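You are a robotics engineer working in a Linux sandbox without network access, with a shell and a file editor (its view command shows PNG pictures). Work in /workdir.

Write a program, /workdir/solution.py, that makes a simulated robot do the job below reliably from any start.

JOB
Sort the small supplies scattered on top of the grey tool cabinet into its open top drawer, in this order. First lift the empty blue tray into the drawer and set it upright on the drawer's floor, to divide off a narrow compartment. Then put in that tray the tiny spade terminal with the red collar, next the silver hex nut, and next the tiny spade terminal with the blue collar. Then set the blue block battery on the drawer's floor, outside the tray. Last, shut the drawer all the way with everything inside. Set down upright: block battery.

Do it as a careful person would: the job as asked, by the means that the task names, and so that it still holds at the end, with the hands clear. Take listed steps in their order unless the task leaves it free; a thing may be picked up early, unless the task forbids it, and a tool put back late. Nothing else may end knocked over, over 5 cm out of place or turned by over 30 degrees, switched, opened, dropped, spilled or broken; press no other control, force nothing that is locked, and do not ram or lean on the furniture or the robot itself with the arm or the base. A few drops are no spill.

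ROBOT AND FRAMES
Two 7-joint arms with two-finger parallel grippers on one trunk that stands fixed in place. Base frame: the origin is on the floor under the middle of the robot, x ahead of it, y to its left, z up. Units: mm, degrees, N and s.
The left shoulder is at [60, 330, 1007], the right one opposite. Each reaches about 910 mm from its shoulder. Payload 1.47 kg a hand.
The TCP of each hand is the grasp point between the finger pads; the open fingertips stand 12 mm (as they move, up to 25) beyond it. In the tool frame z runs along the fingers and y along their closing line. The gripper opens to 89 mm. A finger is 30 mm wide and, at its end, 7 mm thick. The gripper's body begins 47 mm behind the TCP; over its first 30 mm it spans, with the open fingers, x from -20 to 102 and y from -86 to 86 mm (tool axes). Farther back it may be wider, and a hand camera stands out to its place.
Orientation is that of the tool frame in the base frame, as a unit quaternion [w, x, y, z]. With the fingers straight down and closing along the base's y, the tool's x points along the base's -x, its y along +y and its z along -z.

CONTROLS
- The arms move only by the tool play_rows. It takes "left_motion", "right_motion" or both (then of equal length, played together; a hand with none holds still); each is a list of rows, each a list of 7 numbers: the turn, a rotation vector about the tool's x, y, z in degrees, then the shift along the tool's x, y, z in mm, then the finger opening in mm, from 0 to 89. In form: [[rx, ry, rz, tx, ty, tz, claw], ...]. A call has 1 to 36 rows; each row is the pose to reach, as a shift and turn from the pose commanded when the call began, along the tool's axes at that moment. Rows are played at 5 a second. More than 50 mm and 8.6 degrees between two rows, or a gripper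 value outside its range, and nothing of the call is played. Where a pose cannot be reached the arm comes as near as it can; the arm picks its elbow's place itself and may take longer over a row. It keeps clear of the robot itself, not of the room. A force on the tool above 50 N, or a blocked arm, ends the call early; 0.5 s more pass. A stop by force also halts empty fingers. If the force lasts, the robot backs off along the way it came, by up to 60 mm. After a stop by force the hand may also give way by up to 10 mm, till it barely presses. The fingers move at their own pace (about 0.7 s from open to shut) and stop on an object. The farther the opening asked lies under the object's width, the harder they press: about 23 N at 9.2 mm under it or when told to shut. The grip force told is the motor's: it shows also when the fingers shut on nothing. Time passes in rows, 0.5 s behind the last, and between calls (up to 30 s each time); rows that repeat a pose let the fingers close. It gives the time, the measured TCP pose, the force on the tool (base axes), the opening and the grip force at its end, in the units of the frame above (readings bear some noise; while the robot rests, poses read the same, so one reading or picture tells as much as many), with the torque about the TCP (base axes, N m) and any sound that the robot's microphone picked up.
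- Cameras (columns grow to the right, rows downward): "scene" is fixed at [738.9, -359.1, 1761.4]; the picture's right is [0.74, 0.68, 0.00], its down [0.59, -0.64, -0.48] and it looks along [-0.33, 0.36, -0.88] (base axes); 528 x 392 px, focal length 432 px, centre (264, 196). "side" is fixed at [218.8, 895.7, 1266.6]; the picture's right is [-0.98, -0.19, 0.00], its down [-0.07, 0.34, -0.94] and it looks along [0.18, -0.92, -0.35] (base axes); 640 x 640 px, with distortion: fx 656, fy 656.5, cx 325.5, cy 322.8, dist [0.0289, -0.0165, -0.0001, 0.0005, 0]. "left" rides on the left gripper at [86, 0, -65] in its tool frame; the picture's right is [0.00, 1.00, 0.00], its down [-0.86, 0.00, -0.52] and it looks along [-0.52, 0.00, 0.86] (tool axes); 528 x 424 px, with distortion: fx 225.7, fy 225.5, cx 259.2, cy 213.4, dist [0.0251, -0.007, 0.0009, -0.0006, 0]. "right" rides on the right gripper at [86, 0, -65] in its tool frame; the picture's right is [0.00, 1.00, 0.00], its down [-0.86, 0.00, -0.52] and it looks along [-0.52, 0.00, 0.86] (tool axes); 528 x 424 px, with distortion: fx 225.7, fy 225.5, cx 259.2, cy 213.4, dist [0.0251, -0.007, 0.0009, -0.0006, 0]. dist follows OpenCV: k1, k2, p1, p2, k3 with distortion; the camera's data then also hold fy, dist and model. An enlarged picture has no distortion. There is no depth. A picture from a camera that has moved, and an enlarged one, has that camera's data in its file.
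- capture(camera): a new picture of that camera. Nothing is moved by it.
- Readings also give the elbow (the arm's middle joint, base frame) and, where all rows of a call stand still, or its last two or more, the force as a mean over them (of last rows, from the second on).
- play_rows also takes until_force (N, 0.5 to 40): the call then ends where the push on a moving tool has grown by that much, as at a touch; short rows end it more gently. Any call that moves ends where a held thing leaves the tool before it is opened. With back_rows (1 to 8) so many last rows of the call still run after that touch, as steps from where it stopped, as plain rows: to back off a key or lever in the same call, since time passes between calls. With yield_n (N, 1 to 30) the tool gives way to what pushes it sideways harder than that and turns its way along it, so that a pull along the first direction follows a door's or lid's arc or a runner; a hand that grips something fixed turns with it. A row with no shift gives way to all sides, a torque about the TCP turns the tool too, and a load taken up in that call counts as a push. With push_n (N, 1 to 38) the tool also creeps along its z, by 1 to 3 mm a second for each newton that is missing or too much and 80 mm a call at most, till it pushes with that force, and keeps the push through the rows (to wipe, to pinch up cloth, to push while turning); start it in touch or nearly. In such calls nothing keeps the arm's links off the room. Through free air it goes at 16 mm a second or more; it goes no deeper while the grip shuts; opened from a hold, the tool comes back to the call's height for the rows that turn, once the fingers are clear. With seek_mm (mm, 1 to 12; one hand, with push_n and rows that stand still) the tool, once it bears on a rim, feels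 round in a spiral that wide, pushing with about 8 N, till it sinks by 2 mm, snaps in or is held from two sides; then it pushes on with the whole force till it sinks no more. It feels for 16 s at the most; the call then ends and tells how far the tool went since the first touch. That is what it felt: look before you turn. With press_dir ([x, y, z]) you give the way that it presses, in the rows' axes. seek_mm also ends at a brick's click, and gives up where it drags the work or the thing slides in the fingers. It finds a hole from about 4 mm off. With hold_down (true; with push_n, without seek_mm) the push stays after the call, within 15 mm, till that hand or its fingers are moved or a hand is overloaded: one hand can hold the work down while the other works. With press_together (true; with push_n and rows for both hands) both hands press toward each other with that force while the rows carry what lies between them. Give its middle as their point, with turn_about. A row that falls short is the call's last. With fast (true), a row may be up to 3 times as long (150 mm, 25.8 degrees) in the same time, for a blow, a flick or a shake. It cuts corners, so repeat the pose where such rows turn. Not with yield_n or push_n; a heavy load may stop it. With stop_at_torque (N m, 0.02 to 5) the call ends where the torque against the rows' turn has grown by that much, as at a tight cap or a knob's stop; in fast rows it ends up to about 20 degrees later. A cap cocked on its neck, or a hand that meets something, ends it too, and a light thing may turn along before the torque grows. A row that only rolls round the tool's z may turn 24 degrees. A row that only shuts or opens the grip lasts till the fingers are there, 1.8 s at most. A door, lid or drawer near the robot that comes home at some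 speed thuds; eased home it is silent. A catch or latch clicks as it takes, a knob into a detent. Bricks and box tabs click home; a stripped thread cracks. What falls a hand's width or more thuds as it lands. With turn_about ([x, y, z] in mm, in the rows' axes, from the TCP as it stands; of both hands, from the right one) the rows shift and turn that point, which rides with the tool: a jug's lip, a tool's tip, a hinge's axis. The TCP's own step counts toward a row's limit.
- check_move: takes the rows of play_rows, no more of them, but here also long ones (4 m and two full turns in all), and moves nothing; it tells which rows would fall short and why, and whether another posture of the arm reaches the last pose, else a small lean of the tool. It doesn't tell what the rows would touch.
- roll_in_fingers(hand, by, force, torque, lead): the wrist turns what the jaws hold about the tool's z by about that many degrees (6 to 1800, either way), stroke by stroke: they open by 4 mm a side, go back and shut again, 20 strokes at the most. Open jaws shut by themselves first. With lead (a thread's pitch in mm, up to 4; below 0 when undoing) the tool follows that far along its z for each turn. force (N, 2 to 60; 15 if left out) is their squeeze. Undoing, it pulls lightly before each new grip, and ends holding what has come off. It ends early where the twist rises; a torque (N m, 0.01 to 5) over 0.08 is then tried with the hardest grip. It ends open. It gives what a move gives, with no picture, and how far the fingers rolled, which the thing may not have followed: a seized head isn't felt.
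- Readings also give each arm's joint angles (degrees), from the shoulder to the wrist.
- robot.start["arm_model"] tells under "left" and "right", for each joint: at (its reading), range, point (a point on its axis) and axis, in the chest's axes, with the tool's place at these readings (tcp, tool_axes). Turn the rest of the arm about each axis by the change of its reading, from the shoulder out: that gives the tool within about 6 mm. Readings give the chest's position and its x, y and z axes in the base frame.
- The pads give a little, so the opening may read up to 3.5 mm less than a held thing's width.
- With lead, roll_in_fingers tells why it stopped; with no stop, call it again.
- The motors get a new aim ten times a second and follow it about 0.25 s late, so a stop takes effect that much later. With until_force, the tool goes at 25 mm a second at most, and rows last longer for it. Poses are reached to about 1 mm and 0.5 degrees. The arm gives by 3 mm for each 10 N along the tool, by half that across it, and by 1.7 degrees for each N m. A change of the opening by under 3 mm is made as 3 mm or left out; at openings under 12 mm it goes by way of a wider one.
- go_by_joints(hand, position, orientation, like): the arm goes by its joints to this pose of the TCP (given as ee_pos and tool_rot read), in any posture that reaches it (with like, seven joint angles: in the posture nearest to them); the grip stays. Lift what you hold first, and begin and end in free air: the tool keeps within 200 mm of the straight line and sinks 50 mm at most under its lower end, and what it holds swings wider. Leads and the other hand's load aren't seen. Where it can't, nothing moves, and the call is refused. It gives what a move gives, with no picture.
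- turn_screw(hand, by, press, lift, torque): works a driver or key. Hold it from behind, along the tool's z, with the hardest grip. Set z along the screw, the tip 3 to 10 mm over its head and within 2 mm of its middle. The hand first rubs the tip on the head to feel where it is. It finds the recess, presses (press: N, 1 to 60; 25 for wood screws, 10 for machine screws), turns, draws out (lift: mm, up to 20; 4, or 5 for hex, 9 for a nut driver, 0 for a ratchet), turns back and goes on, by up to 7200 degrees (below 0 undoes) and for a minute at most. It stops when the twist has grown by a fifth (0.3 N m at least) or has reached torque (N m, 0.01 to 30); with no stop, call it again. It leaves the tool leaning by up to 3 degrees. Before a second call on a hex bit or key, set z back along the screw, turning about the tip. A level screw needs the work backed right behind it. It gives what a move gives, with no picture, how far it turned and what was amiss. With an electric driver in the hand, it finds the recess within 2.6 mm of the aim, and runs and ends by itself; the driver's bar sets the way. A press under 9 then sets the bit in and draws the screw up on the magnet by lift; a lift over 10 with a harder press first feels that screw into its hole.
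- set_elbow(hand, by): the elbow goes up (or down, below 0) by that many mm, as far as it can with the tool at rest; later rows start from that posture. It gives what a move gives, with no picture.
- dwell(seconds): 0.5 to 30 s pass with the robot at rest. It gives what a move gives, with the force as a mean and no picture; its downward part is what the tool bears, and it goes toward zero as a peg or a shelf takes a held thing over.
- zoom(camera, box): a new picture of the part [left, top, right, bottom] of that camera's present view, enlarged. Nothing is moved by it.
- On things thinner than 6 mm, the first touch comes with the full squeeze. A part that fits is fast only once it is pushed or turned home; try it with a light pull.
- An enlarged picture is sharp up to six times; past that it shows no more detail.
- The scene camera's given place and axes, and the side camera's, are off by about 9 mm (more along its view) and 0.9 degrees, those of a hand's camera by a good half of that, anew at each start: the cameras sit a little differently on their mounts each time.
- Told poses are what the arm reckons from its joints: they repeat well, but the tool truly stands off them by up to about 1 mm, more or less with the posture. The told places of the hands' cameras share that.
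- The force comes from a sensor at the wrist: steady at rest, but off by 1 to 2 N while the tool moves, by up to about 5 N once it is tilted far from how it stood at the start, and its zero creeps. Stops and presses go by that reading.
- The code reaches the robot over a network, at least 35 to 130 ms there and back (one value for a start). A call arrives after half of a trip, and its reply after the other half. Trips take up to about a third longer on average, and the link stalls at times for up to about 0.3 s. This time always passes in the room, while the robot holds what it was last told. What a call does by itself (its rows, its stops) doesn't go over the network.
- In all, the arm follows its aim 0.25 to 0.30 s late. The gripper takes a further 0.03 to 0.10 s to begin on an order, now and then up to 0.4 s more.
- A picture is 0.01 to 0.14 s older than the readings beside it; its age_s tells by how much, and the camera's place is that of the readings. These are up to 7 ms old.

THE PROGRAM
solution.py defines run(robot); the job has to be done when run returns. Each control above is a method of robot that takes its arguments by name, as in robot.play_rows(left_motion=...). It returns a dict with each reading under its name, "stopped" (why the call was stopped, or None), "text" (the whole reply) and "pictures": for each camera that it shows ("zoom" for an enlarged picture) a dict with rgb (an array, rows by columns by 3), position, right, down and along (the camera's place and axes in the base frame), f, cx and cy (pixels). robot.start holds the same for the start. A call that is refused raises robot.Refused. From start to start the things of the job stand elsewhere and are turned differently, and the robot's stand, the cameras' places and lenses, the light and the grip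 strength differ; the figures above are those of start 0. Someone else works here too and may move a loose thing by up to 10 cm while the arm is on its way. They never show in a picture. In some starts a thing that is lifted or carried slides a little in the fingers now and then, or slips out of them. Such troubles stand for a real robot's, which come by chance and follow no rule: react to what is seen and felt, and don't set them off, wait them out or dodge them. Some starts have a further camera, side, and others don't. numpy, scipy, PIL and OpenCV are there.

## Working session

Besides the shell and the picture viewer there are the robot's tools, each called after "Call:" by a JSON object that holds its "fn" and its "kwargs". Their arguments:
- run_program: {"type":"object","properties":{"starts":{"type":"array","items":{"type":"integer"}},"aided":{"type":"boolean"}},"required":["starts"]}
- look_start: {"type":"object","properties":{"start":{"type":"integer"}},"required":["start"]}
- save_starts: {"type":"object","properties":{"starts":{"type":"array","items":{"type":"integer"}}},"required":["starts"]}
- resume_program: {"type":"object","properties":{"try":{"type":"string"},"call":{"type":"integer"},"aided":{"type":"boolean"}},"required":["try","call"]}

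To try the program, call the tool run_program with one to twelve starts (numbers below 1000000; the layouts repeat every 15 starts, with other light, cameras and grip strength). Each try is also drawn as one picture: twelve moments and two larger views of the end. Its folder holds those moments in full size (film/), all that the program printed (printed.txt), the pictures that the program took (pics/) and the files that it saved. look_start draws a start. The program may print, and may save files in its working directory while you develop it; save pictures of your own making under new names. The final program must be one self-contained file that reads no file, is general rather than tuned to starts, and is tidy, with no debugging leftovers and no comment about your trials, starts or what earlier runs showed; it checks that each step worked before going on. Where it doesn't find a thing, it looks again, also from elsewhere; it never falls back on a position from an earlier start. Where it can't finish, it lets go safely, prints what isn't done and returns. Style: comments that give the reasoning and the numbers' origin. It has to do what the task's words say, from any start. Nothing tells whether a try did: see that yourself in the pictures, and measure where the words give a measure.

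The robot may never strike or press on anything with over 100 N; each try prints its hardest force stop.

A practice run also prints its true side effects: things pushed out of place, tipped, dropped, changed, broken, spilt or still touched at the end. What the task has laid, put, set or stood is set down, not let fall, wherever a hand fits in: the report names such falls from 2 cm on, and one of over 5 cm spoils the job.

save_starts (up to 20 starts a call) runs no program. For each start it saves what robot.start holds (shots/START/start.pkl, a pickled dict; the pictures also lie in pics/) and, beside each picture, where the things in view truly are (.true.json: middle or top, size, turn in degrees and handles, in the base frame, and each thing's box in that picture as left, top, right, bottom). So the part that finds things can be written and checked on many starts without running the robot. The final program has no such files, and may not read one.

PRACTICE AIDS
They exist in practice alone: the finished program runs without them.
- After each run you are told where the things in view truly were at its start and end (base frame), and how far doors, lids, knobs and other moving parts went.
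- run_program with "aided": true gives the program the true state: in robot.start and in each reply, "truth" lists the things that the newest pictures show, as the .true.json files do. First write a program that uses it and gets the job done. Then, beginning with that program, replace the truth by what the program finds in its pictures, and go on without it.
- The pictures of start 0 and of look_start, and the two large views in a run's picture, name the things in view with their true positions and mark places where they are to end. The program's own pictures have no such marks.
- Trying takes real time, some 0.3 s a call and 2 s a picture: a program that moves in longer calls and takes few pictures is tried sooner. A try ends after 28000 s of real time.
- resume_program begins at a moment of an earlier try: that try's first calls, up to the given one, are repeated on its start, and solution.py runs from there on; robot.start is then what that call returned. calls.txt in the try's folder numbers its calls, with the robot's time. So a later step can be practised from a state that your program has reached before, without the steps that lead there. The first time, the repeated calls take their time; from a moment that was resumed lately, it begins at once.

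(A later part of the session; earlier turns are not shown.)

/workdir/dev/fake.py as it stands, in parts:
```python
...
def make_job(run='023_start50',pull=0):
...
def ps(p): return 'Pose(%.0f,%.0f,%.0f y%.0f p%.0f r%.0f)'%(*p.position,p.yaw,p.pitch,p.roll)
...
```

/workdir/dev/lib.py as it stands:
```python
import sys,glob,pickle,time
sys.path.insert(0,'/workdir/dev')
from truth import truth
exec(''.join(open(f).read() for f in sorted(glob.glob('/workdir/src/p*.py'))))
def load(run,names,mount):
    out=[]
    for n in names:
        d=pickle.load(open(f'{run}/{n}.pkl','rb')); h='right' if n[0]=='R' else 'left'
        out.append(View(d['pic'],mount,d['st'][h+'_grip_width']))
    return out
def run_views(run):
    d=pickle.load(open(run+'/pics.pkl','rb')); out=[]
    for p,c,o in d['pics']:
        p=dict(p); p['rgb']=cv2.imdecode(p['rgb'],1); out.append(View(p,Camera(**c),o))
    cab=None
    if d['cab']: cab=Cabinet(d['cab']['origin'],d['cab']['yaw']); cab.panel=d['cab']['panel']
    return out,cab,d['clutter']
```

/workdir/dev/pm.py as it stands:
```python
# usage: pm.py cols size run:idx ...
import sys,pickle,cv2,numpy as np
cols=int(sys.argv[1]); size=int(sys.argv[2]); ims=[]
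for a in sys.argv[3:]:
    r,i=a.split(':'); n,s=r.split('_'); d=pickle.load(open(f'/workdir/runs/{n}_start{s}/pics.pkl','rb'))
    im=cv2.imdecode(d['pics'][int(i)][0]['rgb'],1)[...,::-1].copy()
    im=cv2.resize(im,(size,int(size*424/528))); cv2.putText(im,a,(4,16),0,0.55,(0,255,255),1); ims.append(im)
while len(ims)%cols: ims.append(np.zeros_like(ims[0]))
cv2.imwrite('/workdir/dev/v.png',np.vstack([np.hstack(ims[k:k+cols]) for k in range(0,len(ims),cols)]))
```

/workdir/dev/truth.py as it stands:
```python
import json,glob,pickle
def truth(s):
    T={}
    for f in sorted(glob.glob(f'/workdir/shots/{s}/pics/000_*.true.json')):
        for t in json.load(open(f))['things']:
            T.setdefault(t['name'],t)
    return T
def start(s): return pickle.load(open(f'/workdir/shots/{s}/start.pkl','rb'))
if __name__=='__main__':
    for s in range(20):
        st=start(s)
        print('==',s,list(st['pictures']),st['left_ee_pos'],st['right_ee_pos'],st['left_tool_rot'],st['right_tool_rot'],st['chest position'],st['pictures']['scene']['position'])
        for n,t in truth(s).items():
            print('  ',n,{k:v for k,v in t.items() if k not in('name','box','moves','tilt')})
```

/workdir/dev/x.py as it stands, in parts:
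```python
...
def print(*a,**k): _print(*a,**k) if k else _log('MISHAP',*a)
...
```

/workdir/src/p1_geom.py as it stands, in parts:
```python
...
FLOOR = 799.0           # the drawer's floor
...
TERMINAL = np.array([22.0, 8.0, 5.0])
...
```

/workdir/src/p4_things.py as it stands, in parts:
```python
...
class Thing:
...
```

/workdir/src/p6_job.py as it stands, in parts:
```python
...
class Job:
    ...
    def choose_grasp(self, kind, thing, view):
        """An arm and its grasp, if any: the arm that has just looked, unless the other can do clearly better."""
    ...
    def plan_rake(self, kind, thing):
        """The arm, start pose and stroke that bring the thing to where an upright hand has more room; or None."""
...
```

View /workdir/runs/026_start31/film.png

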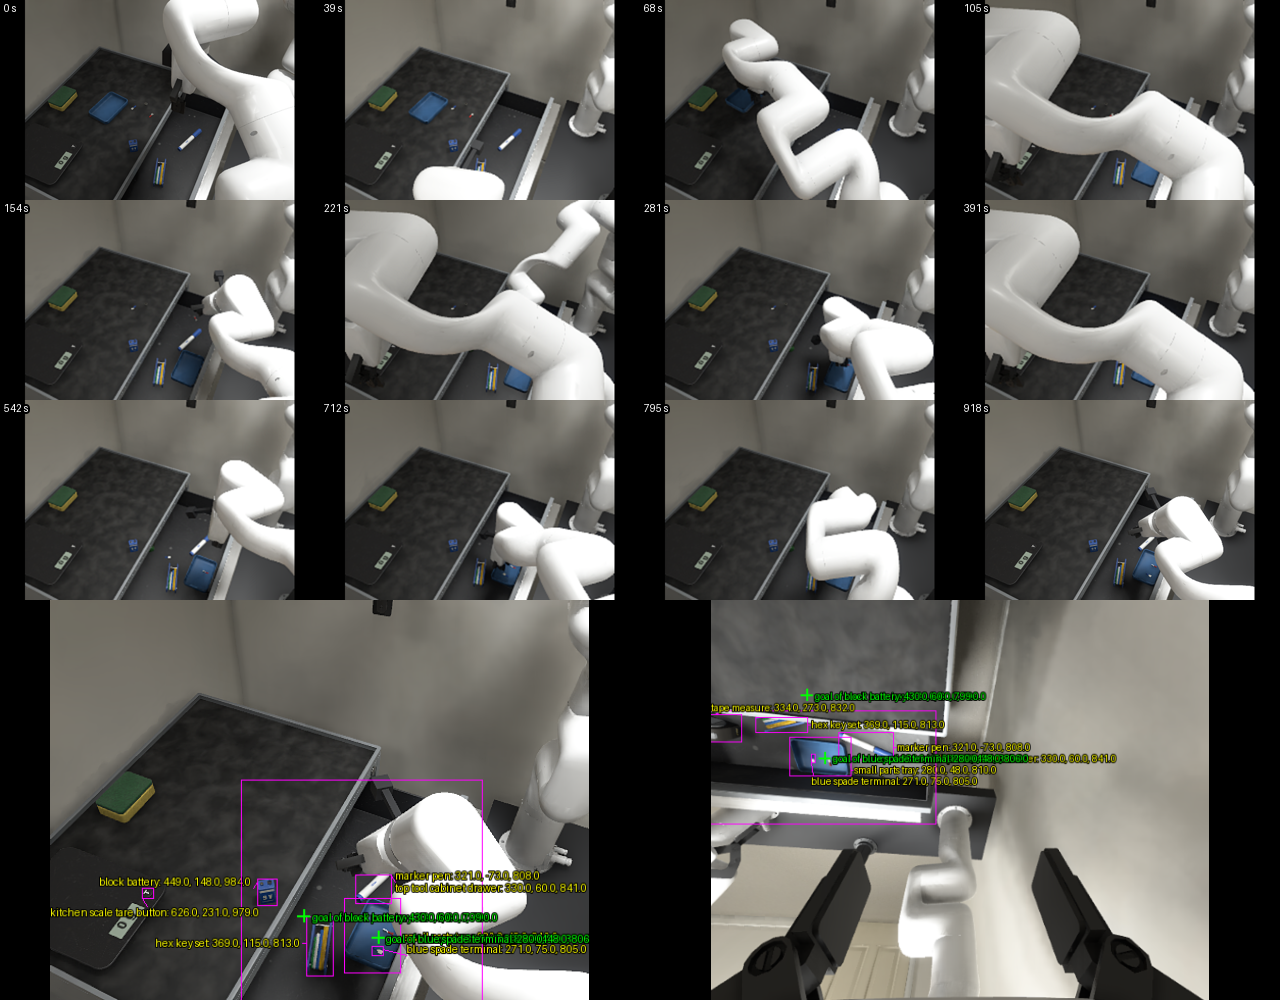

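Call:
{"fn": "run_program", "kwargs": {"starts": [32,34,35,36,44,50]}}

```text
start 32: the program ran to its end; ended at 785 s after 385 calls; force stops 0; side effects: nut was dropped, not set down; blue terminal was dropped, not set down; red terminal was dropped, not set down; picture: runs/027_start32/film.png
truly, at the start (base frame, mm): small parts tray middle [603.0, 150.0, 971.0], turned -2.0 degrees; top tool cabinet drawer inside top [431.0, 60.0, 799.0], turned -90.0 degrees; red spade terminal middle [501.0, 142.0, 962.0], turned 45.0 degrees; hex nut middle [553.0, 16.0, 962.0], turned 140.0 degrees; blue spade terminal middle [461.0, -87.0, 962.0], turned -80.0 degrees; block battery middle [502.0, -201.0, 984.0], turned 42.0 degrees; top tool cabinet drawer middle [331.0, 60.0, 841.0], slid to 200.0 (shut 0.0, open 375.0); kitchen scale tare button middle [626.0, 256.0, 979.0], slid to -0.0 (shut 0.0, open 2.0); tape measure middle [334.0, 273.0, 832.0], turned -105.0 degrees; hex key set middle [370.0, 115.0, 813.0], turned -72.0 degrees
truly, at the end (base frame, mm): small parts tray middle [285.0, 50.0, 810.0], turned -90.0 degrees; top tool cabinet drawer inside top [431.0, 60.0, 799.0], turned -90.0 degrees; red spade terminal middle [297.0, 34.0, 806.0], turned -179.0 degrees; hex nut middle [287.0, 67.0, 805.0], turned -62.0 degrees; blue spade terminal middle [297.0, 81.0, 806.0], turned 93.0 degrees; block battery middle [502.0, -201.0, 984.0], turned 42.0 degrees; top tool cabinet drawer middle [331.0, 60.0, 841.0], slid to 199.7 (shut 0.0, open 375.0); hex key set middle [370.0, 115.0, 813.0], turned -72.0 degrees; tape measure middle [335.0, 273.0, 832.0], turned -105.0 degrees; marker pen middle [322.0, -73.0, 808.0], turned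 -109.0 degrees; kitchen scale tare button middle [626.0, 256.0, 979.0], slid to -0.0 (shut 0.0, open 2.0)
truly, parts that move: top tool cabinet drawer slides from 0 (shut) to 375 (open) mm: 200 at the start, 198.9 to 250.6 on the way, 199.7 at the end; kitchen scale tare button slides from 0 (shut) to 2 (open) mm: -0 at the start, -0 to -0 on the way, -0 at the end; second tool cabinet drawer slides from 0 (shut) to 375 (open) mm: 0 at the start, 0 to 0 on the way, 0 at the end; third tool cabinet drawer slides from 0 (shut) to 375 (open) mm: 0 at the start, 0 to 0 on the way, 0 at the end

start 34: the program ran to its end; ended at 721 s after 358 calls; force stops 0; side effects: nut was dropped, not set down; red terminal was dropped, not set down; blue terminal was dropped, not set down; picture: runs/027_start34/film.png
truly, at the start (base frame, mm): small parts tray middle [587.0, 6.0, 971.0], turned 9.0 degrees; top tool cabinet drawer inside top [431.0, 10.0, 799.0], turned -90.0 degrees; red spade terminal middle [515.0, 289.0, 962.0], turned 17.0 degrees; hex nut middle [456.0, -9.0, 962.0], turned -123.0 degrees; blue spade terminal middle [569.0, -99.0, 962.0], turned 10.0 degrees; block battery middle [699.0, -106.0, 984.0], turned 41.0 degrees; top tool cabinet drawer middle [331.0, 10.0, 841.0], slid to 200.0 (shut 0.0, open 375.0); kitchen scale tare button middle [578.0, 152.0, 979.0], slid to -0.0 (shut 0.0, open 2.0); tape measure middle [334.0, 223.0, 832.0], turned -105.0 degrees; kitchen scale middle [662.0, 210.0, 969.0], turned -88.0 degrees; hex key set middle [370.0, 65.0, 813.0], turned -72.0 degrees
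truly, at the end (base frame, mm): small parts tray middle [283.0, -1.0, 810.0], turned -90.0 degrees; top tool cabinet drawer inside top [430.0, 10.0, 799.0], turned -90.0 degrees; red spade terminal middle [281.0, -23.0, 805.0], turned 8.0 degrees; hex nut middle [280.0, 19.0, 805.0], turned 122.0 degrees; blue spade terminal middle [301.0, 30.0, 805.0], turned -180.0 degrees; block battery middle [699.0, -106.0, 984.0], turned 41.0 degrees; top tool cabinet drawer middle [330.0, 10.0, 841.0], slid to 200.9 (shut 0.0, open 375.0); hex key set middle [369.0, 65.0, 813.0], turned -72.0 degrees; tape measure middle [334.0, 223.0, 832.0], turned -105.0 degrees; kitchen scale tare button middle [578.0, 152.0, 979.0], slid to -0.0 (shut 0.0, open 2.0); marker pen middle [321.0, -123.0, 808.0], turned -109.0 degrees; kitchen scale middle [662.0, 210.0, 969.0], turned -88.0 degrees
truly, parts that move: top tool cabinet drawer slides from 0 (shut) to 375 (open) mm: 200 at the start, 200 to 250.9 on the way, 200.9 at the end; kitchen scale tare button slides from 0 (shut) to 2 (open) mm: -0 at the start, -0 to -0 on the way, -0 at the end; second tool cabinet drawer slides from 0 (shut) to 375 (open) mm: 0 at the start, 0 to 0 on the way, 0 at the end; third tool cabinet drawer slides from 0 (shut) to 375 (open) mm: 0 at the start, 0 to 0 on the way, 0 at the end

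start 35: the program ran to its end; ended at 809 s after 449 calls; force stops 0; side effects: blue terminal was dropped, not set down; red terminal was dropped, not set down; nut was dropped, not set down; picture: runs/027_start35/film.png
truly, at the start (base frame, mm): small parts tray middle [635.0, -85.0, 971.0], turned 73.0 degrees; top tool cabinet drawer inside top [431.0, 60.0, 799.0], turned -90.0 degrees; red spade terminal middle [500.0, 148.0, 962.0], turned -100.0 degrees; hex nut middle [603.0, -194.0, 962.0], turned -29.0 degrees; blue spade terminal middle [528.0, -56.0, 962.0], turned 109.0 degrees; block battery middle [471.0, -185.0, 984.0], turned 48.0 degrees; top tool cabinet drawer middle [331.0, 60.0, 841.0], slid to 200.0 (shut 0.0, open 375.0); kitchen scale tare button middle [626.0, 43.0, 979.0], slid to -0.0 (shut 0.0, open 2.0)
truly, at the end (base frame, mm): small parts tray middle [288.0, 54.0, 810.0], turned -90.0 degrees; top tool cabinet drawer inside top [432.0, 60.0, 799.0], turned -90.0 degrees; red spade terminal middle [280.0, 73.0, 806.0], turned 61.0 degrees; hex nut middle [289.0, 71.0, 808.0], turned 72.0 degrees; blue spade terminal middle [239.0, -124.0, 801.0], turned 116.0 degrees; block battery middle [471.0, -185.0, 984.0], turned 48.0 degrees; top tool cabinet drawer middle [331.0, 60.0, 841.0], slid to 199.4 (shut 0.0, open 375.0); hex key set middle [371.0, 115.0, 813.0], turned -72.0 degrees; tape measure middle [335.0, 273.0, 832.0], turned -105.0 degrees; marker pen middle [322.0, -73.0, 808.0], turned -109.0 degrees; kitchen scale tare button middle [626.0, 43.0, 979.0], slid to -0.0 (shut 0.0, open 2.0); flat screwdriver middle [533.0, -53.0, 814.0], turned -70.0 degrees; kitchen scale middle [710.0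, 101.0, 969.0], turned -88.0 degrees
truly, parts that move: top tool cabinet drawer slides from 0 (shut) to 375 (open) mm: 200 at the start, 199.4 to 250.7 on the way, 199.4 at the end; kitchen scale tare button slides from 0 (shut) to 2 (open) mm: -0 at the start, -0 to -0 on the way, -0 at the end; second tool cabinet drawer slides from 0 (shut) to 375 (open) mm: 0 at the start, 0 to 0 on the way, 0 at the end; third tool cabinet drawer slides from 0 (shut) to 375 (open) mm: 0 at the start, 0 to 0 on the way, 0 at the end

start 36: the program ran to its end; ended at 851 s after 434 calls; force stops 0; side effects: red terminal was dropped, not set down; nut was dropped, not set down; blue terminal was dropped, not set down; picture: runs/027_start36/film.png
truly, at the start (base frame, mm): small parts tray middle [679.0, 7.0, 971.0], turned 13.0 degrees; top tool cabinet drawer inside top [431.0, 60.0, 799.0], turned -90.0 degrees; red spade terminal middle [653.0, 122.0, 962.0], turned -78.0 degrees; hex nut middle [469.0, 342.0, 962.0], turned -37.0 degrees; blue spade terminal middle [481.0, 194.0, 962.0], turned 115.0 degrees; block battery middle [564.0, -181.0, 984.0], turned 32.0 degrees; top tool cabinet drawer middle [331.0, 60.0, 841.0], slid to 200.0 (shut 0.0, open 375.0); kitchen scale tare button middle [626.0, 241.0, 979.0], slid to -0.0 (shut 0.0, open 2.0); tape measure middle [334.0, 273.0, 832.0], turned -105.0 degrees
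truly, at the end (base frame, mm): small parts tray middle [282.0, 55.0, 810.0], turned -90.0 degrees; top tool cabinet drawer inside top [431.0, 60.0, 799.0], turned -90.0 degrees; red spade terminal middle [241.0, -28.0, 802.0], turned -169.0 degrees; hex nut middle [283.0, 34.0, 805.0], turned 56.0 degrees; blue spade terminal middle [288.0, 84.0, 805.0], turned 0.0 degrees; block battery middle [564.0, -181.0, 984.0], turned 32.0 degrees; top tool cabinet drawer middle [331.0, 60.0, 841.0], slid to 200.0 (shut 0.0, open 375.0); kitchen scale tare button middle [626.0, 241.0, 979.0], slid to -0.0 (shut 0.0, open 2.0); kitchen scale middle [710.0, 299.0, 969.0], turned -88.0 degrees
truly, parts that move: top tool cabinet drawer slides from 0 (shut) to 375 (open) mm: 200 at the start, 199.8 to 251 on the way, 200 at the end; kitchen scale tare button slides from 0 (shut) to 2 (open) mm: -0 at the start, -0 to -0 on the way, -0 at the end; second tool cabinet drawer slides from 0 (shut) to 375 (open) mm: 0 at the start, 0 to 0 on the way, 0 at the end; third tool cabinet drawer slides from 0 (shut) to 375 (open) mm: 0 at the start, 0 to 0 on the way, 0 at the end

start 44: the program ran to its end; ended at 743 s after 410 calls; force stops 0; side effects: blue terminal was dropped, not set down; red terminal was dropped, not set down; picture: runs/027_start44/film.png
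truly, at the start (base frame, mm): small parts tray middle [701.0, -169.0, 971.0], turned 26.0 degrees; top tool cabinet drawer inside top [431.0, 10.0, 799.0], turned -90.0 degrees; red spade terminal middle [639.0, -50.0, 962.0], turned -76.0 degrees; hex nut middle [518.0, 122.0, 962.0], turned -100.0 degrees; blue spade terminal middle [588.0, 60.0, 962.0], turned 174.0 degrees; block battery middle [758.0, -34.0, 984.0], turned 171.0 degrees; top tool cabinet drawer middle [331.0, 10.0, 841.0], slid to 200.0 (shut 0.0, open 375.0); kitchen scale tare button middle [657.0, 152.0, 979.0], slid to -0.0 (shut 0.0, open 2.0); tape measure middle [334.0, 223.0, 832.0], turned -105.0 degrees
truly, at the end (base frame, mm): small parts tray middle [287.0, 3.0, 810.0], turned -90.0 degrees; top tool cabinet drawer inside top [432.0, 10.0, 799.0], turned -90.0 degrees; red spade terminal middle [288.0, 14.0, 805.0], turned 56.0 degrees; hex nut middle [412.0, -128.0, 972.0], turned -92.0 degrees; blue spade terminal middle [293.0, 50.0, 805.0], turned -100.0 degrees; block battery middle [758.0, -34.0, 984.0], turned 171.0 degrees; top tool cabinet drawer middle [332.0, 10.0, 841.0], slid to 198.7 (shut 0.0, open 375.0); hex key set middle [371.0, 65.0, 813.0], turned -72.0 degrees; tape measure middle [336.0, 223.0, 832.0], turned -105.0 degrees; marker pen middle [323.0, -123.0, 808.0], turned -109.0 degrees; flat screwdriver middle [534.0, -103.0, 814.0], turned -70.0 degrees; kitchen scale tare button middle [657.0, 152.0, 979.0], slid to -0.0 (shut 0.0, open 2.0)
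truly, parts that move: top tool cabinet drawer slides from 0 (shut) to 375 (open) mm: 200 at the start, 198.6 to 251 on the way, 198.7 at the end; kitchen scale tare button slides from 0 (shut) to 2 (open) mm: -0 at the start, -0 to -0 on the way, -0 at the end; second tool cabinet drawer slides from 0 (shut) to 375 (open) mm: 0 at the start, 0 to 0 on the way, 0 at the end; third tool cabinet drawer slides from 0 (shut) to 375 (open) mm: 0 at the start, 0 to 0 on the way, 0 at the end; fourth tool cabinet drawer slides from 0 (shut) to 375 (open) mm: 0 at the start, 0 to 0 on the way, 0 at the end

start 50: the program ran to its end; ended at 1076 s after 522 calls; force stops 0; side effects: blue terminal was dropped, not set down; nut was dropped, not set down; red terminal was dropped, not set down; picture: runs/027_start50/film.png
truly, at the start (base frame, mm): small parts tray middle [635.0, -85.0, 971.0], turned 74.0 degrees; top tool cabinet drawer inside top [431.0, 60.0, 799.0], turned -90.0 degrees; red spade terminal middle [500.0, 148.0, 962.0], turned -100.0 degrees; hex nut middle [603.0, -194.0, 962.0], turned -28.0 degrees; blue spade terminal middle [528.0, -56.0, 962.0], turned 109.0 degrees; block battery middle [471.0, -185.0, 984.0], turned 49.0 degrees; top tool cabinet drawer middle [331.0, 60.0, 841.0], slid to 200.0 (shut 0.0, open 375.0); kitchen scale tare button middle [626.0, 43.0, 979.0], slid to -0.0 (shut 0.0, open 2.0); hex key set middle [370.0, 115.0, 813.0], turned -72.0 degrees
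truly, at the end (base frame, mm): small parts tray middle [280.0, 47.0, 810.0], turned 90.0 degrees; top tool cabinet drawer inside top [432.0, 60.0, 799.0], turned -90.0 degrees; red spade terminal middle [286.0, 28.0, 805.0], turned 1.0 degrees; hex nut middle [271.0, 56.0, 805.0], turned -179.0 degrees; blue spade terminal middle [295.0, 89.0, 806.0], turned -52.0 degrees; block battery middle [471.0, -185.0, 984.0], turned 49.0 degrees; top tool cabinet drawer middle [332.0, 60.0, 841.0], slid to 199.0 (shut 0.0, open 375.0); hex key set middle [371.0, 115.0, 813.0], turned -72.0 degrees; tape measure middle [335.0, 273.0, 832.0], turned -105.0 degrees; marker pen middle [322.0, -73.0, 808.0], turned -109.0 degrees; kitchen scale tare button middle [626.0, 43.0, 979.0], slid to -0.0 (shut 0.0, open 2.0); flat screwdriver middle [534.0, -53.0, 814.0], turned -70.0 degrees; kitchen scale middle [710.0, 101.0, 969.0], turned -88.0 degrees
truly, parts that move: top tool cabinet drawer slides from 0 (shut) to 375 (open) mm: 200 at the start, 199 to 250.7 on the way, 199 at the end; kitchen scale tare button slides from 0 (shut) to 2 (open) mm: -0 at the start, -0 to -0 on the way, -0 at the end; second tool cabinet drawer slides from 0 (shut) to 375 (open) mm: 0 at the start, 0 to 0 on the way, 0 at the end; third tool cabinet drawer slides from 0 (shut) to 375 (open) mm: 0 at the start, 0 to 0 on the way, 0 at the end
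```

```bash
cd /workdir && python3 dev/drops.py runs/027*
```

```text
32:107 red@404,-70,1055 >362,-57/-54 PULL >312,-57/-54 pick2 >T
32:219 nut@391,-50,1055 >392,-49/0 PULL >341,-49/0 [it is no longer where it was] >341,-49/0 pick1 >T
32:349 blue@394,-7,1054 >379,-29/-108 PULL >329,-29/-111 pick8 >T
32:466 red@383,-58,1054 >426,-54/-66 PULL >375,-54/-71 RAKE(p0 r26 -31,8) >354,-53/-78 RAKE(p0 r10 -12,0) >348,-53/-93 pick6 >T
34:85 red@382,-102,1056 >407,-254/33 PULL >358,-254/33 RAKE(p0 r-34 -31,31) >330,-226/35 [stopped in row 3 (left hand)] >330,-247/-75 RAKE(p0 r34 0,24) >329,-225/-74 pick7 >T
34:303 nut@382,-64,1055 >385,-62/0 PULL >335,-62/0 pick0 >T
34:410 blue@395,-58,1054 >408,-62/107 PULL >359,-62/107 [stopped in row 6 (left hand)] >359,-49/131 pick11 >T
35:87 red@406,-70,1054 >299,-32/-142 RAKE(p0 r0 -4,-16) >294,-48/-141 norake pick16 >T
35:198 nut@381,-14,1055 >384,-14/0 PULL >334,-14/0 pick1 FAILED the nut wasn't foun
35:476 blue@408,-78,1056 >240,-124/-65 norake FAILED no hand can get at 
35:557 red@383,-54,1055 >414,-18/-28 PULL >365,-18/-28 RAKE(p0 r-18 -20,0) >356,-18/-33 pick14 >T
36:84 red@405,-73,1053 >240,-28/12 norake FAILED no hand can get at 
36:160 nut@391,-49,1056 >386,-71/0 PULL >336,-71/0 pick0 >T
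36:272 blue@381,-55,1056 >454,-76/-25 PULL >404,-76/-27 RAKE(p-26 r0 -60,0) >404,-75/-28 RAKE(p0 r34 -50,-87) >403,-82/-34 RAKE(p0 r26 -60,0) >342,-81/-34 pick3 >T
36:513 blue@378,-27,1054 >296,-27/145 RAKE(p-10 r0 -7,-27) >289,-54/144 pick13 >T
36:625 nut@389,-55,1055 >388,-55/0 PULL >338,-55/0 pick0 >T
44:87 red@396,-59,1054 >426,-33/38 PULL >376,-33/38 RAKE(p0 r-26 -44,0) >360,-34/52 RAKE(p0 r18 -16,-4) >350,-38/61 pick10 >T
44:251 nut@413,-128,1056 FAILED the nut wasn't foun
44:453 blue@384,-106,1056 >461,-53/-62 PULL >410,-53/-62 RAKE(p0 r34 -46,12) >398,-52/-73 RAKE(p0 r34 -54,14) >346,-51/-56 pick6 >T
50:108 red@382,-22,1054 >342,1/43 PULL >292,1/45 RAKE(p0 r18 0,16) >290,15/46 RAKE(p0 r0 40,-0) >291,16/51 RAKE(p0 r0 31,-8) >291,16/50 RAKE(p0 r0 36,-0) >323,10/54 pick1 >T
50:349 nut@392,-19,1055 >392,-19/0 PULL >341,-19/0 pick0 >T
50:455 blue@394,-4,1055 >398,-14/68 PULL >347,-14/71 pick3 >T
50:564 red@385,-55,1055 >437,-58/-3 PULL >387,-58/-4 RAKE(p0 r34 -42,-24) >342,-82/-6 pick1 [stopped in row 17 (left hand] >349,-24/101 pick4 >T
50:740 nut@373,-30,1055 >374,-32/0 PULL >324,-33/0 pick2 >T
24 drops 4 failed
```

```bash
cd /workdir && grep -n -B9 -A2 "MISHAP.*stopped in row" runs/027_start34/log.txt runs/027_start50/log.txt | grep -v " view\| sight" | cut -d: -f2- | sed 's/^runs.027_start//' | cut -c1-330
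```

```text
34/log.txt-179-117 t220.6 l 4 uf4.0 [340.4, -220.6, 857.2] F [0.2, -0.1, -0.1] w 24.6 0.0 q3 16 q4 86 q7 -86 ey 157 
34/log.txt-183-120 t222.6 l 6 uf4.0 [341.0, -220.3, 831.6] F [0.1, -0.1, 0.2] w 24.6 0.1 q3 16 q4 88 q7 -85 ey 152 
34/log.txt-184-121 t224.8 l 9 uf2.5 [340.7, -220.0, 823.4] F [0.1, 0.5, 0.6] w 24.6 0.5 q3 16 q4 89 q7 -85 ey 151 TOUCH
34/log.txt-185-122 t226.0 l 3  [340.7, -220.2, 823.3] F [0.2, 0.0, 2.1] w 24.6 0.3 q3 16 q4 89 q7 -85 ey 151 
 the held thing left the tool; the commanded pose is now the measured one
 the held thing left the tool; the commanded pose is now the measured one')
188:MISHAP red terminal: stopped in row 3 (left hand): the held thing left the tool; the commanded pose is now the measured one
34/log.txt-189-124 t230.4 l 12  [340.3, -219.4, 1054.4] F [0.2, -0.1, -0.2] w 0.0 22.9 q3 19 q4 61 q7 -87 ey 166 
34/log.txt-190-125 t235.0 l 20  [462.6, 307.2, 1264.4] F [0.3, -0.2, -0.1] w 88.9 0.1 q3 -12 q4 68 q7 -9 ey 329 
--
34/log.txt-454-286 t572.7 l 5 uf4.0 [355.6, -56.2, 831.4] F [0.2, -0.1, 0.2] w 37.4 0.0 q3 -8 q4 126 q7 -124 ey 231 
34/log.txt-455-287 t574.8 l 9 uf2.5 [356.0, -56.7, 823.5] F [-0.1, -0.1, 0.6] w 37.4 0.1 q3 -8 q4 125 q7 -125 ey 226 TOUCH
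34/log.txt-456-288 t576.0 l 3  [356.1, -56.8, 823.5] F [-0.1, 0.0, 2.8] w 37.4 0.1 q3 -8 q4 125 q7 -125 ey 226 
34/log.txt-457-289 t578.0 l 3  [357.3, -58.3, 826.7] F [0.9, -0.6, 6.8] w 0.0 22.2 q3 -8 q4 125 q7 -124 ey 227 
 the held thing left the tool; the commanded pose is now the measured one
 the held thing left the tool; the commanded pose is now the measured one')
460:MISHAP blue terminal: stopped in row 6 (left hand): the held thing left the tool; the commanded pose is now the measured one
34/log.txt-461-291 t583.5 l 12  [354.7, -55.4, 1054.0] F [-0.1, -0.1, 0.3] w 0.0 22.5 q3 -5 q4 103 q7 -124 ey 289 
34/log.txt-462-292 t588.9 l 20  [450.3, 280.4, 1239.4] F [-0.1, -0.3, 0.1] w 88.9 0.1 q3 -21 q4 78 q7 -26 ey 339 
--
50/log.txt-37-31 t59.8 r 6 uf4.0 [593.0, -72.9, 1015.0] F [0.4, 0.0, 0.2] w 21.5 0.0 q3 7 q4 78 q7 -46 ey -266 
50/log.txt-38-32 t62.1 r 8 uf4.0 [593.7, -72.7, 991.6] F [0.4, 0.4, 0.1] w 21.5 0.2 q3 7 q4 82 q7 -46 ey -267 
50/log.txt-40-  overlap 0.94
50/log.txt-41-34 t63.8 r 3  [593.7, -72.6, 991.7] F [0.3, 0.3, 0.0] w 2.8 24.7 q3 7 q4 82 q7 -46 ey -267 
 the held thing left the tool; the commanded pose is now the measured one
 the held thing left the tool; the commanded pose is now the measured one')
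44:MISHAP tray: stopped in row 6 (right hand): the held thing left the tool; the commanded pose is now the measured one
50/log.txt-45-36 t66.9 r 4  [593.1, -73.5, 1054.5] F [0.0, -0.1, -0.3] w 0.0 22.5 q3 7 q4 70 q7 -46 ey -264 
50/log.txt-46-37 t69.7 r 11  [427.8, -292.1, 1297.1] F [0.3, 0.0, -0.2] w 88.8 0.1 q3 -4 q4 62 q7 0 ey -327 
--
50/log.txt-639-402 t818.8 l 3  [344.2, -81.0, 824.5] F [-0.8, 0.8, 1.7] w 20.5 0.2 q3 18 q4 121 q7 -126 ey 233 
50/log.txt-640-403 t820.4 l 3  [344.4, -80.9, 823.9] F [0.0, 1.6, 1.0] w 4.8 26.5 q3 18 q4 121 q7 -126 ey 233 
50/log.txt-641-404 t822.7 l 8  [342.2, -81.5, 856.5] F [-0.7, 0.7, -0.8] w 4.8 26.0 q3 19 q4 119 q7 -127 ey 244 
50/log.txt-642-  > pick_up [red terminal Thing(342.4,-81.5 z799 yaw-6 s0.67 h5) left Grasp(Pose(342.4,-81.5,824.6 y-186 p0 r0) o21 c1.3)] -> None 0.1s
50/log.txt-643-405 t825.5 l 11  [341.2, -81.4, 1054.7] F [-0.4, 0.7, -0.8] w 4.8 26.2 q3 21 q4 98 q7 -130 ey 275 
50/log.txt-644-  > plan_setting [left] -> [Pose(239.2,28.5,830.5 y0 p-12 r0) Thing(235.6,29.2 z802 yaw0 s0.00 h5)] 0.9s
50/log.txt-645-  > way_in [left Pose(239.2,28.5,1055.0 y0 p-12 r0)] -> [Pose(239.2,28.5,1055.0 y0 p-12 r0)] 0.0s
 the held thing left the tool; the commanded pose is now the measured one heard: thud
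 the held thing left the tool; the commanded pose is now the measured one')
648:MISHAP red terminal: stopped in row 17 (left hand): the held thing left the tool; the commanded pose is now the measured one
50/log.txt-649-407 t834.0 l 15  [423.9, 393.8, 1297.8] F [-0.7, 0.5, -0.5] w 88.8 0.0 q3 -9 q4 62 q7 1 ey 338 
50/log.txt-650-  > recover [] -> None 0.0s
```

```bash
cd /workdir && sed -n 168,285p runs/027_start35/log.txt | grep " > \|DROP\|RESULT" | cut -c1-230 | head -40
```

```text
  > sight [red terminal left view33 Thing(298.8,22.0 z802 yaw270 s0.00 h5) 15] -> Thing(297.6,22.7 z802 yaw91 s0.96 h5) 0.1s
  > sight [tray left view33 Thing(287.3,54.4 z799 yaw-89 s0.31 h22) 110] -> Thing(287.3,54.1 z799 yaw90 s0.75 h22) 0.5s
  > follow_tray [left view33] -> False 0.5s
  > locate [red terminal] -> [Thing(297.6,22.7 z802 yaw91 s0.96 h5) view33] 0.6s
  > is_stowed [red terminal Thing(297.6,22.7 z802 yaw91 s0.96 h5)] -> True 0.0s
RESULT red terminal ok
  > sightings [nut] -> [Thing(603.6,-194.3 z960 yaw0 s1.59 h5) Thing(621.5,90.4 z960 yaw0 s0.20 h5)] 1.0s
  > sight [nut right view36 Thing(603.6,-194.3 z960 yaw0 s1.59 h5) 15] -> Thing(603.3,-194.9 z960 yaw0 s2.08 h5) 0.1s
  > locate [nut] -> [Thing(603.3,-194.9 z960 yaw0 s2.08 h5) view36] 1.2s
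  > is_stowed [nut Thing(603.3,-194.9 z960 yaw0 s2.08 h5)] -> False 0.0s
  > plan_grasp [nut right Thing(603.3,-194.9 z960 yaw0 s2.08 h5) view36] -> Grasp(Pose(603.3,-194.9,985.5 y15 p0 r0) o25 c0.0) 0.3s
  > sight [nut right view38 Thing(603.3,-194.9 z960 yaw0 s2.08 h5) 8] -> Thing(604.0,-195.1 z960 yaw0 s2.35 h5) 0.1s
  > pick_up [nut Thing(603.3,-194.9 z960 yaw0 s2.08 h5) right Grasp(Pose(603.3,-194.9,985.5 y15 p0 r0) o25 c0.0)] -> None 0.2s
  > plan_setting [right] -> [Pose(292.0,57.6,827.8 y0 p0 r0) Thing(291.4,58.0 z802 yaw0 s0.00 h5)] 0.9s
  > way_in [right Pose(292.0,57.6,1055.0 y0 p0 r0)] -> [Pose(450.1,-107.5,1055.0 y8 p0 r0) Pose(292.0,57.6,1055.0 y0 p0 r0)] 0.0s
DROP nut [ 381.1  -14.5 1055.1]
  > recover [] -> None 0.0s
  > sight [nut left view40 Thing(380.7,-14.2 z799 yaw0 s2.08 h5) 15] -> Thing(384.1,-13.9 z799 yaw0 s1.46 h5) 0.1s
  > sight [tray left view40 Thing(287.3,54.1 z799 yaw90 s0.75 h22) 110] -> Thing(287.2,54.0 z799 yaw90 s0.77 h22) 0.5s
  > follow_tray [left view40] -> False 0.5s
  > locate [nut] -> [Thing(384.1,-13.9 z799 yaw0 s1.46 h5) view40] 0.6s
  > is_stowed [nut Thing(384.1,-13.9 z799 yaw0 s1.46 h5)] -> False 0.0s
  > plan_grasp [nut left Thing(384.1,-13.9 z799 yaw0 s1.46 h5) view40] -> Grasp(Pose(383.9,-13.9,828.4 y-180 p-24 r0) o25 c39.8) 0.7s
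  > plan_grasp [nut right Thing(384.1,-13.9 z799 yaw0 s1.46 h5) view40] -> Grasp(Pose(383.9,-13.9,828.4 y180 p-24 r0) o25 c39.8) 0.7s
  > draw_out [] -> True 0.1s
  > sight [nut left view44 Thing(334.1,-13.9 z799 yaw0 s1.46 h5) 15] -> Thing(333.9,-14.0 z799 yaw0 s1.20 h5) 0.1s
  > sight [tray left view44 Thing(237.2,53.9 z799 yaw90 s0.77 h22) 110] -> Thing(236.9,54.3 z799 yaw90 s0.58 h22) 0.4s
  > follow_tray [left view44] -> False 0.4s
  > locate [nut] -> [Thing(333.9,-14.0 z799 yaw0 s1.20 h5) view44] 0.6s
  > is_stowed [nut Thing(333.9,-14.0 z799 yaw0 s1.20 h5)] -> False 0.0s
  > plan_grasp [nut left Thing(333.9,-14.0 z799 yaw0 s1.20 h5) view44] -> Grasp(Pose(333.9,-14.0,824.5 y-150 p0 r0) o25 c1.0) 0.4s
  > sight [nut left view47 Thing(333.9,-14.0 z799 yaw0 s1.20 h5) 8] -> Thing(334.8,-13.6 z799 yaw0 s0.98 h5) 0.1s
  > pick_up [nut Thing(333.9,-14.0 z799 yaw0 s1.20 h5) left Grasp(Pose(333.9,-14.0,824.5 y-150 p0 r0) o25 c1.0)] -> None 0.1s
  > plan_setting [left] -> [Pose(240.8,72.4,830.4 y0 p-12 r0) Thing(237.0,72.3 z802 yaw0 s0.00 h5)] 0.9s
  > way_in [left Pose(240.8,72.4,1055.0 y0 p-12 r0)] -> [Pose(240.8,72.4,1055.0 y0 p-12 r0)] 0.0s
  > sight [tray left view49 Thing(236.9,54.3 z799 yaw90 s0.58 h22) 110] -> Thing(235.9,53.4 z799 yaw-90 s-0.00 h22) 0.4s
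  > follow_tray [left view49] -> False 0.4s
  > set_down [left] -> None 1.4s
  > sight [nut left view51 Thing(237.0,72.3 z802 yaw0 s0.00 h5) 15] -> None 0.1s
  > sight [nut left view51 Thing(237.0,72.3 z802 yaw0 s0.00 h5) 120] -> None 0.4s
```

```bash
cd /workdir && sed -n 268,300p runs/027_start35/log.txt | cut -c1-200 | grep -v "sight" | head -24; python3 dev/pm.py 3 420 027_35:50 027_35:51 027_35:52
```

```text
  view 53 (425, 528) f379 [ 311.   70. 1170.]
174 t361.5 l 4  [277.8, 157.8, 1069.7] F [-0.1, -0.1, -0.3] w 88.8 0.0 q3 1 q4 159 q7 -2 ey 482 
  view 54 (424, 528) f226 [ 310.  132. 1170.]
  view 55 (425, 528) f1090 [ 310.  132. 1170.]
  view 56 (425, 528) f382 [ 310.  132. 1170.]
178 t363.8 l 4  [282.6, 100.3, 1069.9] F [-0.1, 0.0, -0.1] w 88.8 0.1 q3 4 q4 155 q7 -4 ey 474 
  view 57 (424, 528) f226 [ 311.   70. 1170.]
  view 58 (425, 528) f1095 [ 312.   70. 1170.]
  view 59 (425, 528) f383 [ 312.   70. 1170.]
182 t366.2 l 4  [286.4, 24.4, 1069.9] F [-0.2, 0.0, 0.0] w 88.8 0.1 q3 6 q4 148 q7 -6 ey 444 
  view 60 (424, 528) f226 [ 311.   -9. 1170.]
  view 61 (425, 528) f1091 [ 311.   -9. 1170.]
  view 62 (425, 528) f387 [ 311.   -9. 1170.]
186 t370.3 l 13  [222.9, 175.9, 1070.1] F [-0.1, 0.0, 0.2] w 88.8 0.0 q3 31 q4 148 q7 61 ey 391 
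  view 63 (424, 528) f226 [ 260.  194. 1170.]
  view 64 (425, 528) f1095 [ 260.  194. 1170.]
  view 65 (425, 528) f404 [ 260.  194. 1170.]
190 t374.6 l 14  [242.9, -31.3, 1067.4] F [0.0, 0.3, -0.3] w 88.8 0.0 q3 10 q4 145 q7 -8 ey 433 
  view 66 (424, 528) f226 [ 261.  -70. 1168.]
  view 67 (425, 528) f1092 [ 261.  -70. 1168.]
  view 68 (425, 528) f400 [ 261.  -70. 1168.]
194 t378.8 l 13  [269.3, 260.3, 1070.0] F [-0.2, 0.1, 0.0] w 88.8 0.0 q3 15 q4 157 q7 38 ey 385 
```

View /workdir/dev/v.png

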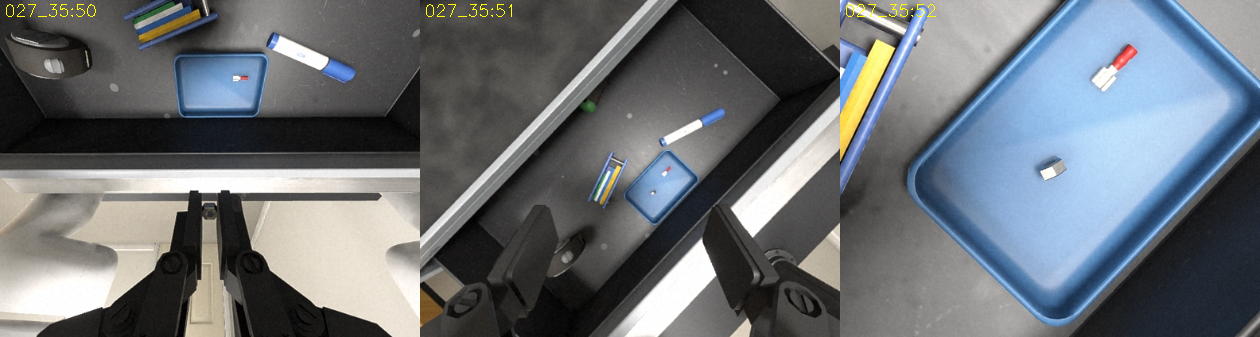

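```bash
cd /workdir && cat dev/fake.py dev/t_rake.py; sed -n 140,232p runs/027_start50/log.txt | grep "plan_rake\|uf2.5\|uf5.0\|l 3  \|r 3  \|> locate" | cut -c1-200
```

```text
exec(open('/workdir/dev/lib.py').read())
class Fake:
    class Refused(Exception): pass
    def __init__(s): s.start=pickle.load(open('/workdir/shots/0/start.pkl','rb'))
def make_job(run='023_start50',pull=0):
    V,cab,_=run_views('/workdir/runs/'+run); job=Job(Fake()); job.cabinet=cab
    x,y=cab.origin; job.grid=Grid(x-340,x+540,y-440,y+440,2.0); job.tools=drawer_clutter(V[6:9],cab,job.grid)
    job.arms['right'].least_elbow_y=y-425
    job.placed['tray']=Thing(np.array([286.-pull,y-11]),FLOOR,90,TRAY); cab.panel-=pull; job.tools=np.roll(job.tools,-pull//2,0)
    for n,p,q in (('left',[424.1,395.4,1295.5],None),('right',[427.6,-290.8,1297.3],None)):
        arm=job.arms[n]; outward=6.0 if n=='right' else 10.0
        goto(arm,Pose(arm.shoulder+370*heading(outward)+290*UP,outward))
    return job,V
def goto(arm,*goals):
    joints=arm.joints
    for pose in arm._path(goals,220.):
        for _ in range(3):
            points,axes,tcp,tool=arm.links(joints)
            miss=[*(pose.position-tcp),*Rotation.from_matrix(pose.axes@tool.T).as_rotvec()]
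            joints=joints+np.degrees(np.linalg.pinv(np.vstack([np.cross(axes,tcp-points).T,axes.T]))@miss)
    q=Rotation.from_matrix(pose.axes).as_quat(); r=arm.readings=dict(arm.readings)
    r[arm.name+'_joint angles']=joints; r[arm.name+'_ee_pos']=pose.position; r[arm.name+'_tool_rot']=[q[3],*q[:3]]
    return joints,points[3]
def ps(p): return 'Pose(%.0f,%.0f,%.0f y%.0f p%.0f r%.0f)'%(*p.position,p.yaw,p.pitch,p.roll)
def sharp_things0(view,grid,*a): return np.zeros(grid.shape,bool),None
exec(open('/workdir/dev/fake.py').read())
np.set_printoptions(precision=0,suppress=True)
jobs={p:make_job(pull=p) for p in (0,54)}; sharp_things=sharp_things0
print(np.unique(jobs[0][0].tools)-FLOOR)
for (x,y,yaw),pull in [((444,11,-139),54),((436,20,30),54),((373,39,-148),54),((406,51,36),54),((407,280,139),54),((284,-53,78),0),((245,178,20),0),((308,-57,20),0),((345,84,0),54),((465,-40,0),54),((420,110,80),54),((238,-100,80),0)]:
    job,V=jobs[pull]; th=Thing(np.array([x-pull,y],float),FLOOR,yaw,TERMINAL); t=time.time()
    arm,g=job.choose_grasp('red terminal',th,V[7]); t1=time.time()
    r=job.plan_rake('red terminal',th)
    print((x,y,yaw),pull,g and (arm.name,ps(g.pose),round(g.cost)),'|',r and (r[0].name,ps(r[1]),r[2]),'%.1f %.1f'%(t1-t,time.time()-t1))
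job,V=jobs[54]
for v in (0,):
    s=job.fingers_at(job.cabinet.panel-48-27); a=job.arms['left']; print(ps(s),a.can_go(s.at_height(CARRY_HEIGHT),s),goto(a,s.at_height(CARRY_HEIGHT),s))
  > locate [red terminal] -> [Thing(291.5,1.2 z799 yaw45 s0.63 h5) view32] 0.6s
  > plan_rake [red terminal Thing(291.5,1.2 z799 yaw45 s0.63 h5)] -> [left Pose(300.8,10.2,825.6 y90 p0 r18) [ 0. 16.  0.]] 0.9s
104 t207.3 l 11 uf2.5 [300.9, 10.1, 830.5] F [-0.6, 0.4, 0.4] w 0.0 21.5 q3 54 q4 131 q7 136 ey 298 TOUCH
105 t208.6 l 3  [300.9, 10.1, 830.5] F [-0.8, 0.6, 0.3] w 0.0 21.5 q3 54 q4 131 q7 136 ey 298 
106 t210.2 l 5 uf5.0 [301.1, 26.1, 830.4] F [-0.6, -0.4, 2.2] w 0.0 21.7 q3 54 q4 133 q7 132 ey 300 
  > locate [red terminal] -> [Thing(290.3,14.6 z799 yaw46 s0.62 h5) view35] 0.6s
  > plan_rake [red terminal Thing(290.3,14.6 z799 yaw46 s0.62 h5)] -> [left Pose(299.4,10.6,824.6 y-180 p0 r0) [40. -0.  0.]] 1.1s
118 t243.1 l 11 uf2.5 [300.2, 10.2, 828.5] F [-0.3, 0.0, 0.0] w 0.0 20.3 q3 -18 q4 142 q7 -127 ey 287 TOUCH
119 t244.4 l 3  [299.3, 10.7, 828.4] F [-0.3, 0.1, -0.6] w 0.0 20.0 q3 -18 q4 142 q7 -127 ey 288 
120 t247.2 l 11 uf5.0 [341.2, 10.1, 828.4] F [-0.5, 0.0, -0.4] w 0.0 20.3 q3 -19 q4 137 q7 -133 ey 267 
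  > locate [red terminal] -> [Thing(291.1,15.5 z799 yaw51 s0.73 h5) view47] 1.6s
  > plan_rake [red terminal Thing(291.1,15.5 z799 yaw51 s0.73 h5)] -> [left Pose(300.1,7.8,824.6 y-195 p0 r0) [30.9 -8.3  0. ]] 1.3s
144 t286.9 l 11 uf2.5 [300.0, 7.8, 828.3] F [-0.6, 0.3, 0.2] w 0.0 21.0 q3 -13 q4 142 q7 -142 ey 285 TOUCH
145 t288.1 l 3  [300.0, 7.8, 828.3] F [-0.5, 0.5, -0.1] w 0.0 19.9 q3 -13 q4 142 q7 -142 ey 285 
146 t290.6 l 9 uf5.0 [331.3, -0.2, 827.1] F [-0.9, 0.3, 0.1] w 0.0 20.6 q3 -14 q4 136 q7 -146 ey 266 
```

```bash
cd /workdir && cat > dev/t_rake2.py <<'E'
exec(open('/workdir/dev/fake.py').read())
np.set_printoptions(precision=0,suppress=True)
jobs={p:make_job(pull=p) for p in (0,50)}; sharp_things=sharp_things0
import sys
for (x,y,yaw) in [(240,-124,-65),(240,-28,12),(236,-150,90),(236,200,90),(250,-200,0),(300,-232,0),(300,-225,70),(380,-230,20),(240,-228,45),(270,345,0),(335,60,80),(236,60,90)]:
  for pull in (0,50):
    job,V=jobs[pull]; th=Thing(np.array([x-pull,y],float),FLOOR,yaw,TERMINAL); t=time.time()
    arm,g=job.choose_grasp('red terminal',th,V[7]); t1=time.time()
    r=job.plan_rake('red terminal',th)
    print((x,y,yaw),pull,g and (arm.name,ps(g.pose),round(g.cost)),'|',r and (r[0].name,ps(r[1]),r[2]),'%.1f %.1f'%(t1-t,time.time()-t1))
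E
python3 dev/t_rake2.py; cat dev/lib.py
```

```text
(240, -124, -65) 0 None | None 0.9 0.8
(240, -124, -65) 50 None | None 0.9 0.8
(240, -28, 12) 0 None | None 0.9 0.8
(240, -28, 12) 50 None | None 0.9 0.8
(236, -150, 90) 0 None | None 0.9 0.8
(236, -150, 90) 50 None | None 0.9 0.9
(236, 200, 90) 0 None | None 0.9 0.8
(236, 200, 90) 50 None | None 0.9 0.8
(250, -200, 0) 0 None | None 0.9 0.8
(250, -200, 0) 50 None | None 0.9 0.8
(300, -232, 0) 0 None | None 0.9 0.8
(300, -232, 0) 50 None | None 0.9 0.8
(300, -225, 70) 0 None | None 1.0 0.8
(300, -225, 70) 50 None | None 0.9 0.9
(380, -230, 20) 0 None | None 0.9 0.8
(380, -230, 20) 50 None | None 1.0 0.9
(240, -228, 45) 0 None | None 1.0 0.9
(240, -228, 45) 50 None | None 0.9 0.9
(270, 345, 0) 0 None | None 0.9 0.9
(270, 345, 0) 50 None | None 0.9 0.9
(335, 60, 80) 0 None | ('left', 'Pose(347,44,825 y-180 p0 r-10)', array([ 4., -0.,  0.])) 0.9 1.0
(335, 60, 80) 50 ('left', 'Pose(285,55,826 y-110 p0 r-6)', 23) | ('left', 'Pose(297,44,825 y0 p0 r10)', array([4., 0., 0.])) 0.8 1.0
(236, 60, 90) 0 None | None 0.9 0.8
(236, 60, 90) 50 None | None 0.9 0.8
import sys,glob,pickle,time
sys.path.insert(0,'/workdir/dev')
from truth import truth
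exec(''.join(open(f).read() for f in sorted(glob.glob('/workdir/src/p*.py'))))
def load(run,names,mount):
    out=[]
    for n in names:
        d=pickle.load(open(f'{run}/{n}.pkl','rb')); h='right' if n[0]=='R' else 'left'
        out.append(View(d['pic'],mount,d['st'][h+'_grip_width']))
    return out
def run_views(run):
    d=pickle.load(open(run+'/pics.pkl','rb')); out=[]
    for p,c,o in d['pics']:
        p=dict(p); p['rgb']=cv2.imdecode(p['rgb'],1); out.append(View(p,Camera(**c),o))
    cab=None
    if d['cab']: cab=Cabinet(d['cab']['origin'],d['cab']['yaw']); cab.panel=d['cab']['panel']
    return out,cab,d['clutter']
```

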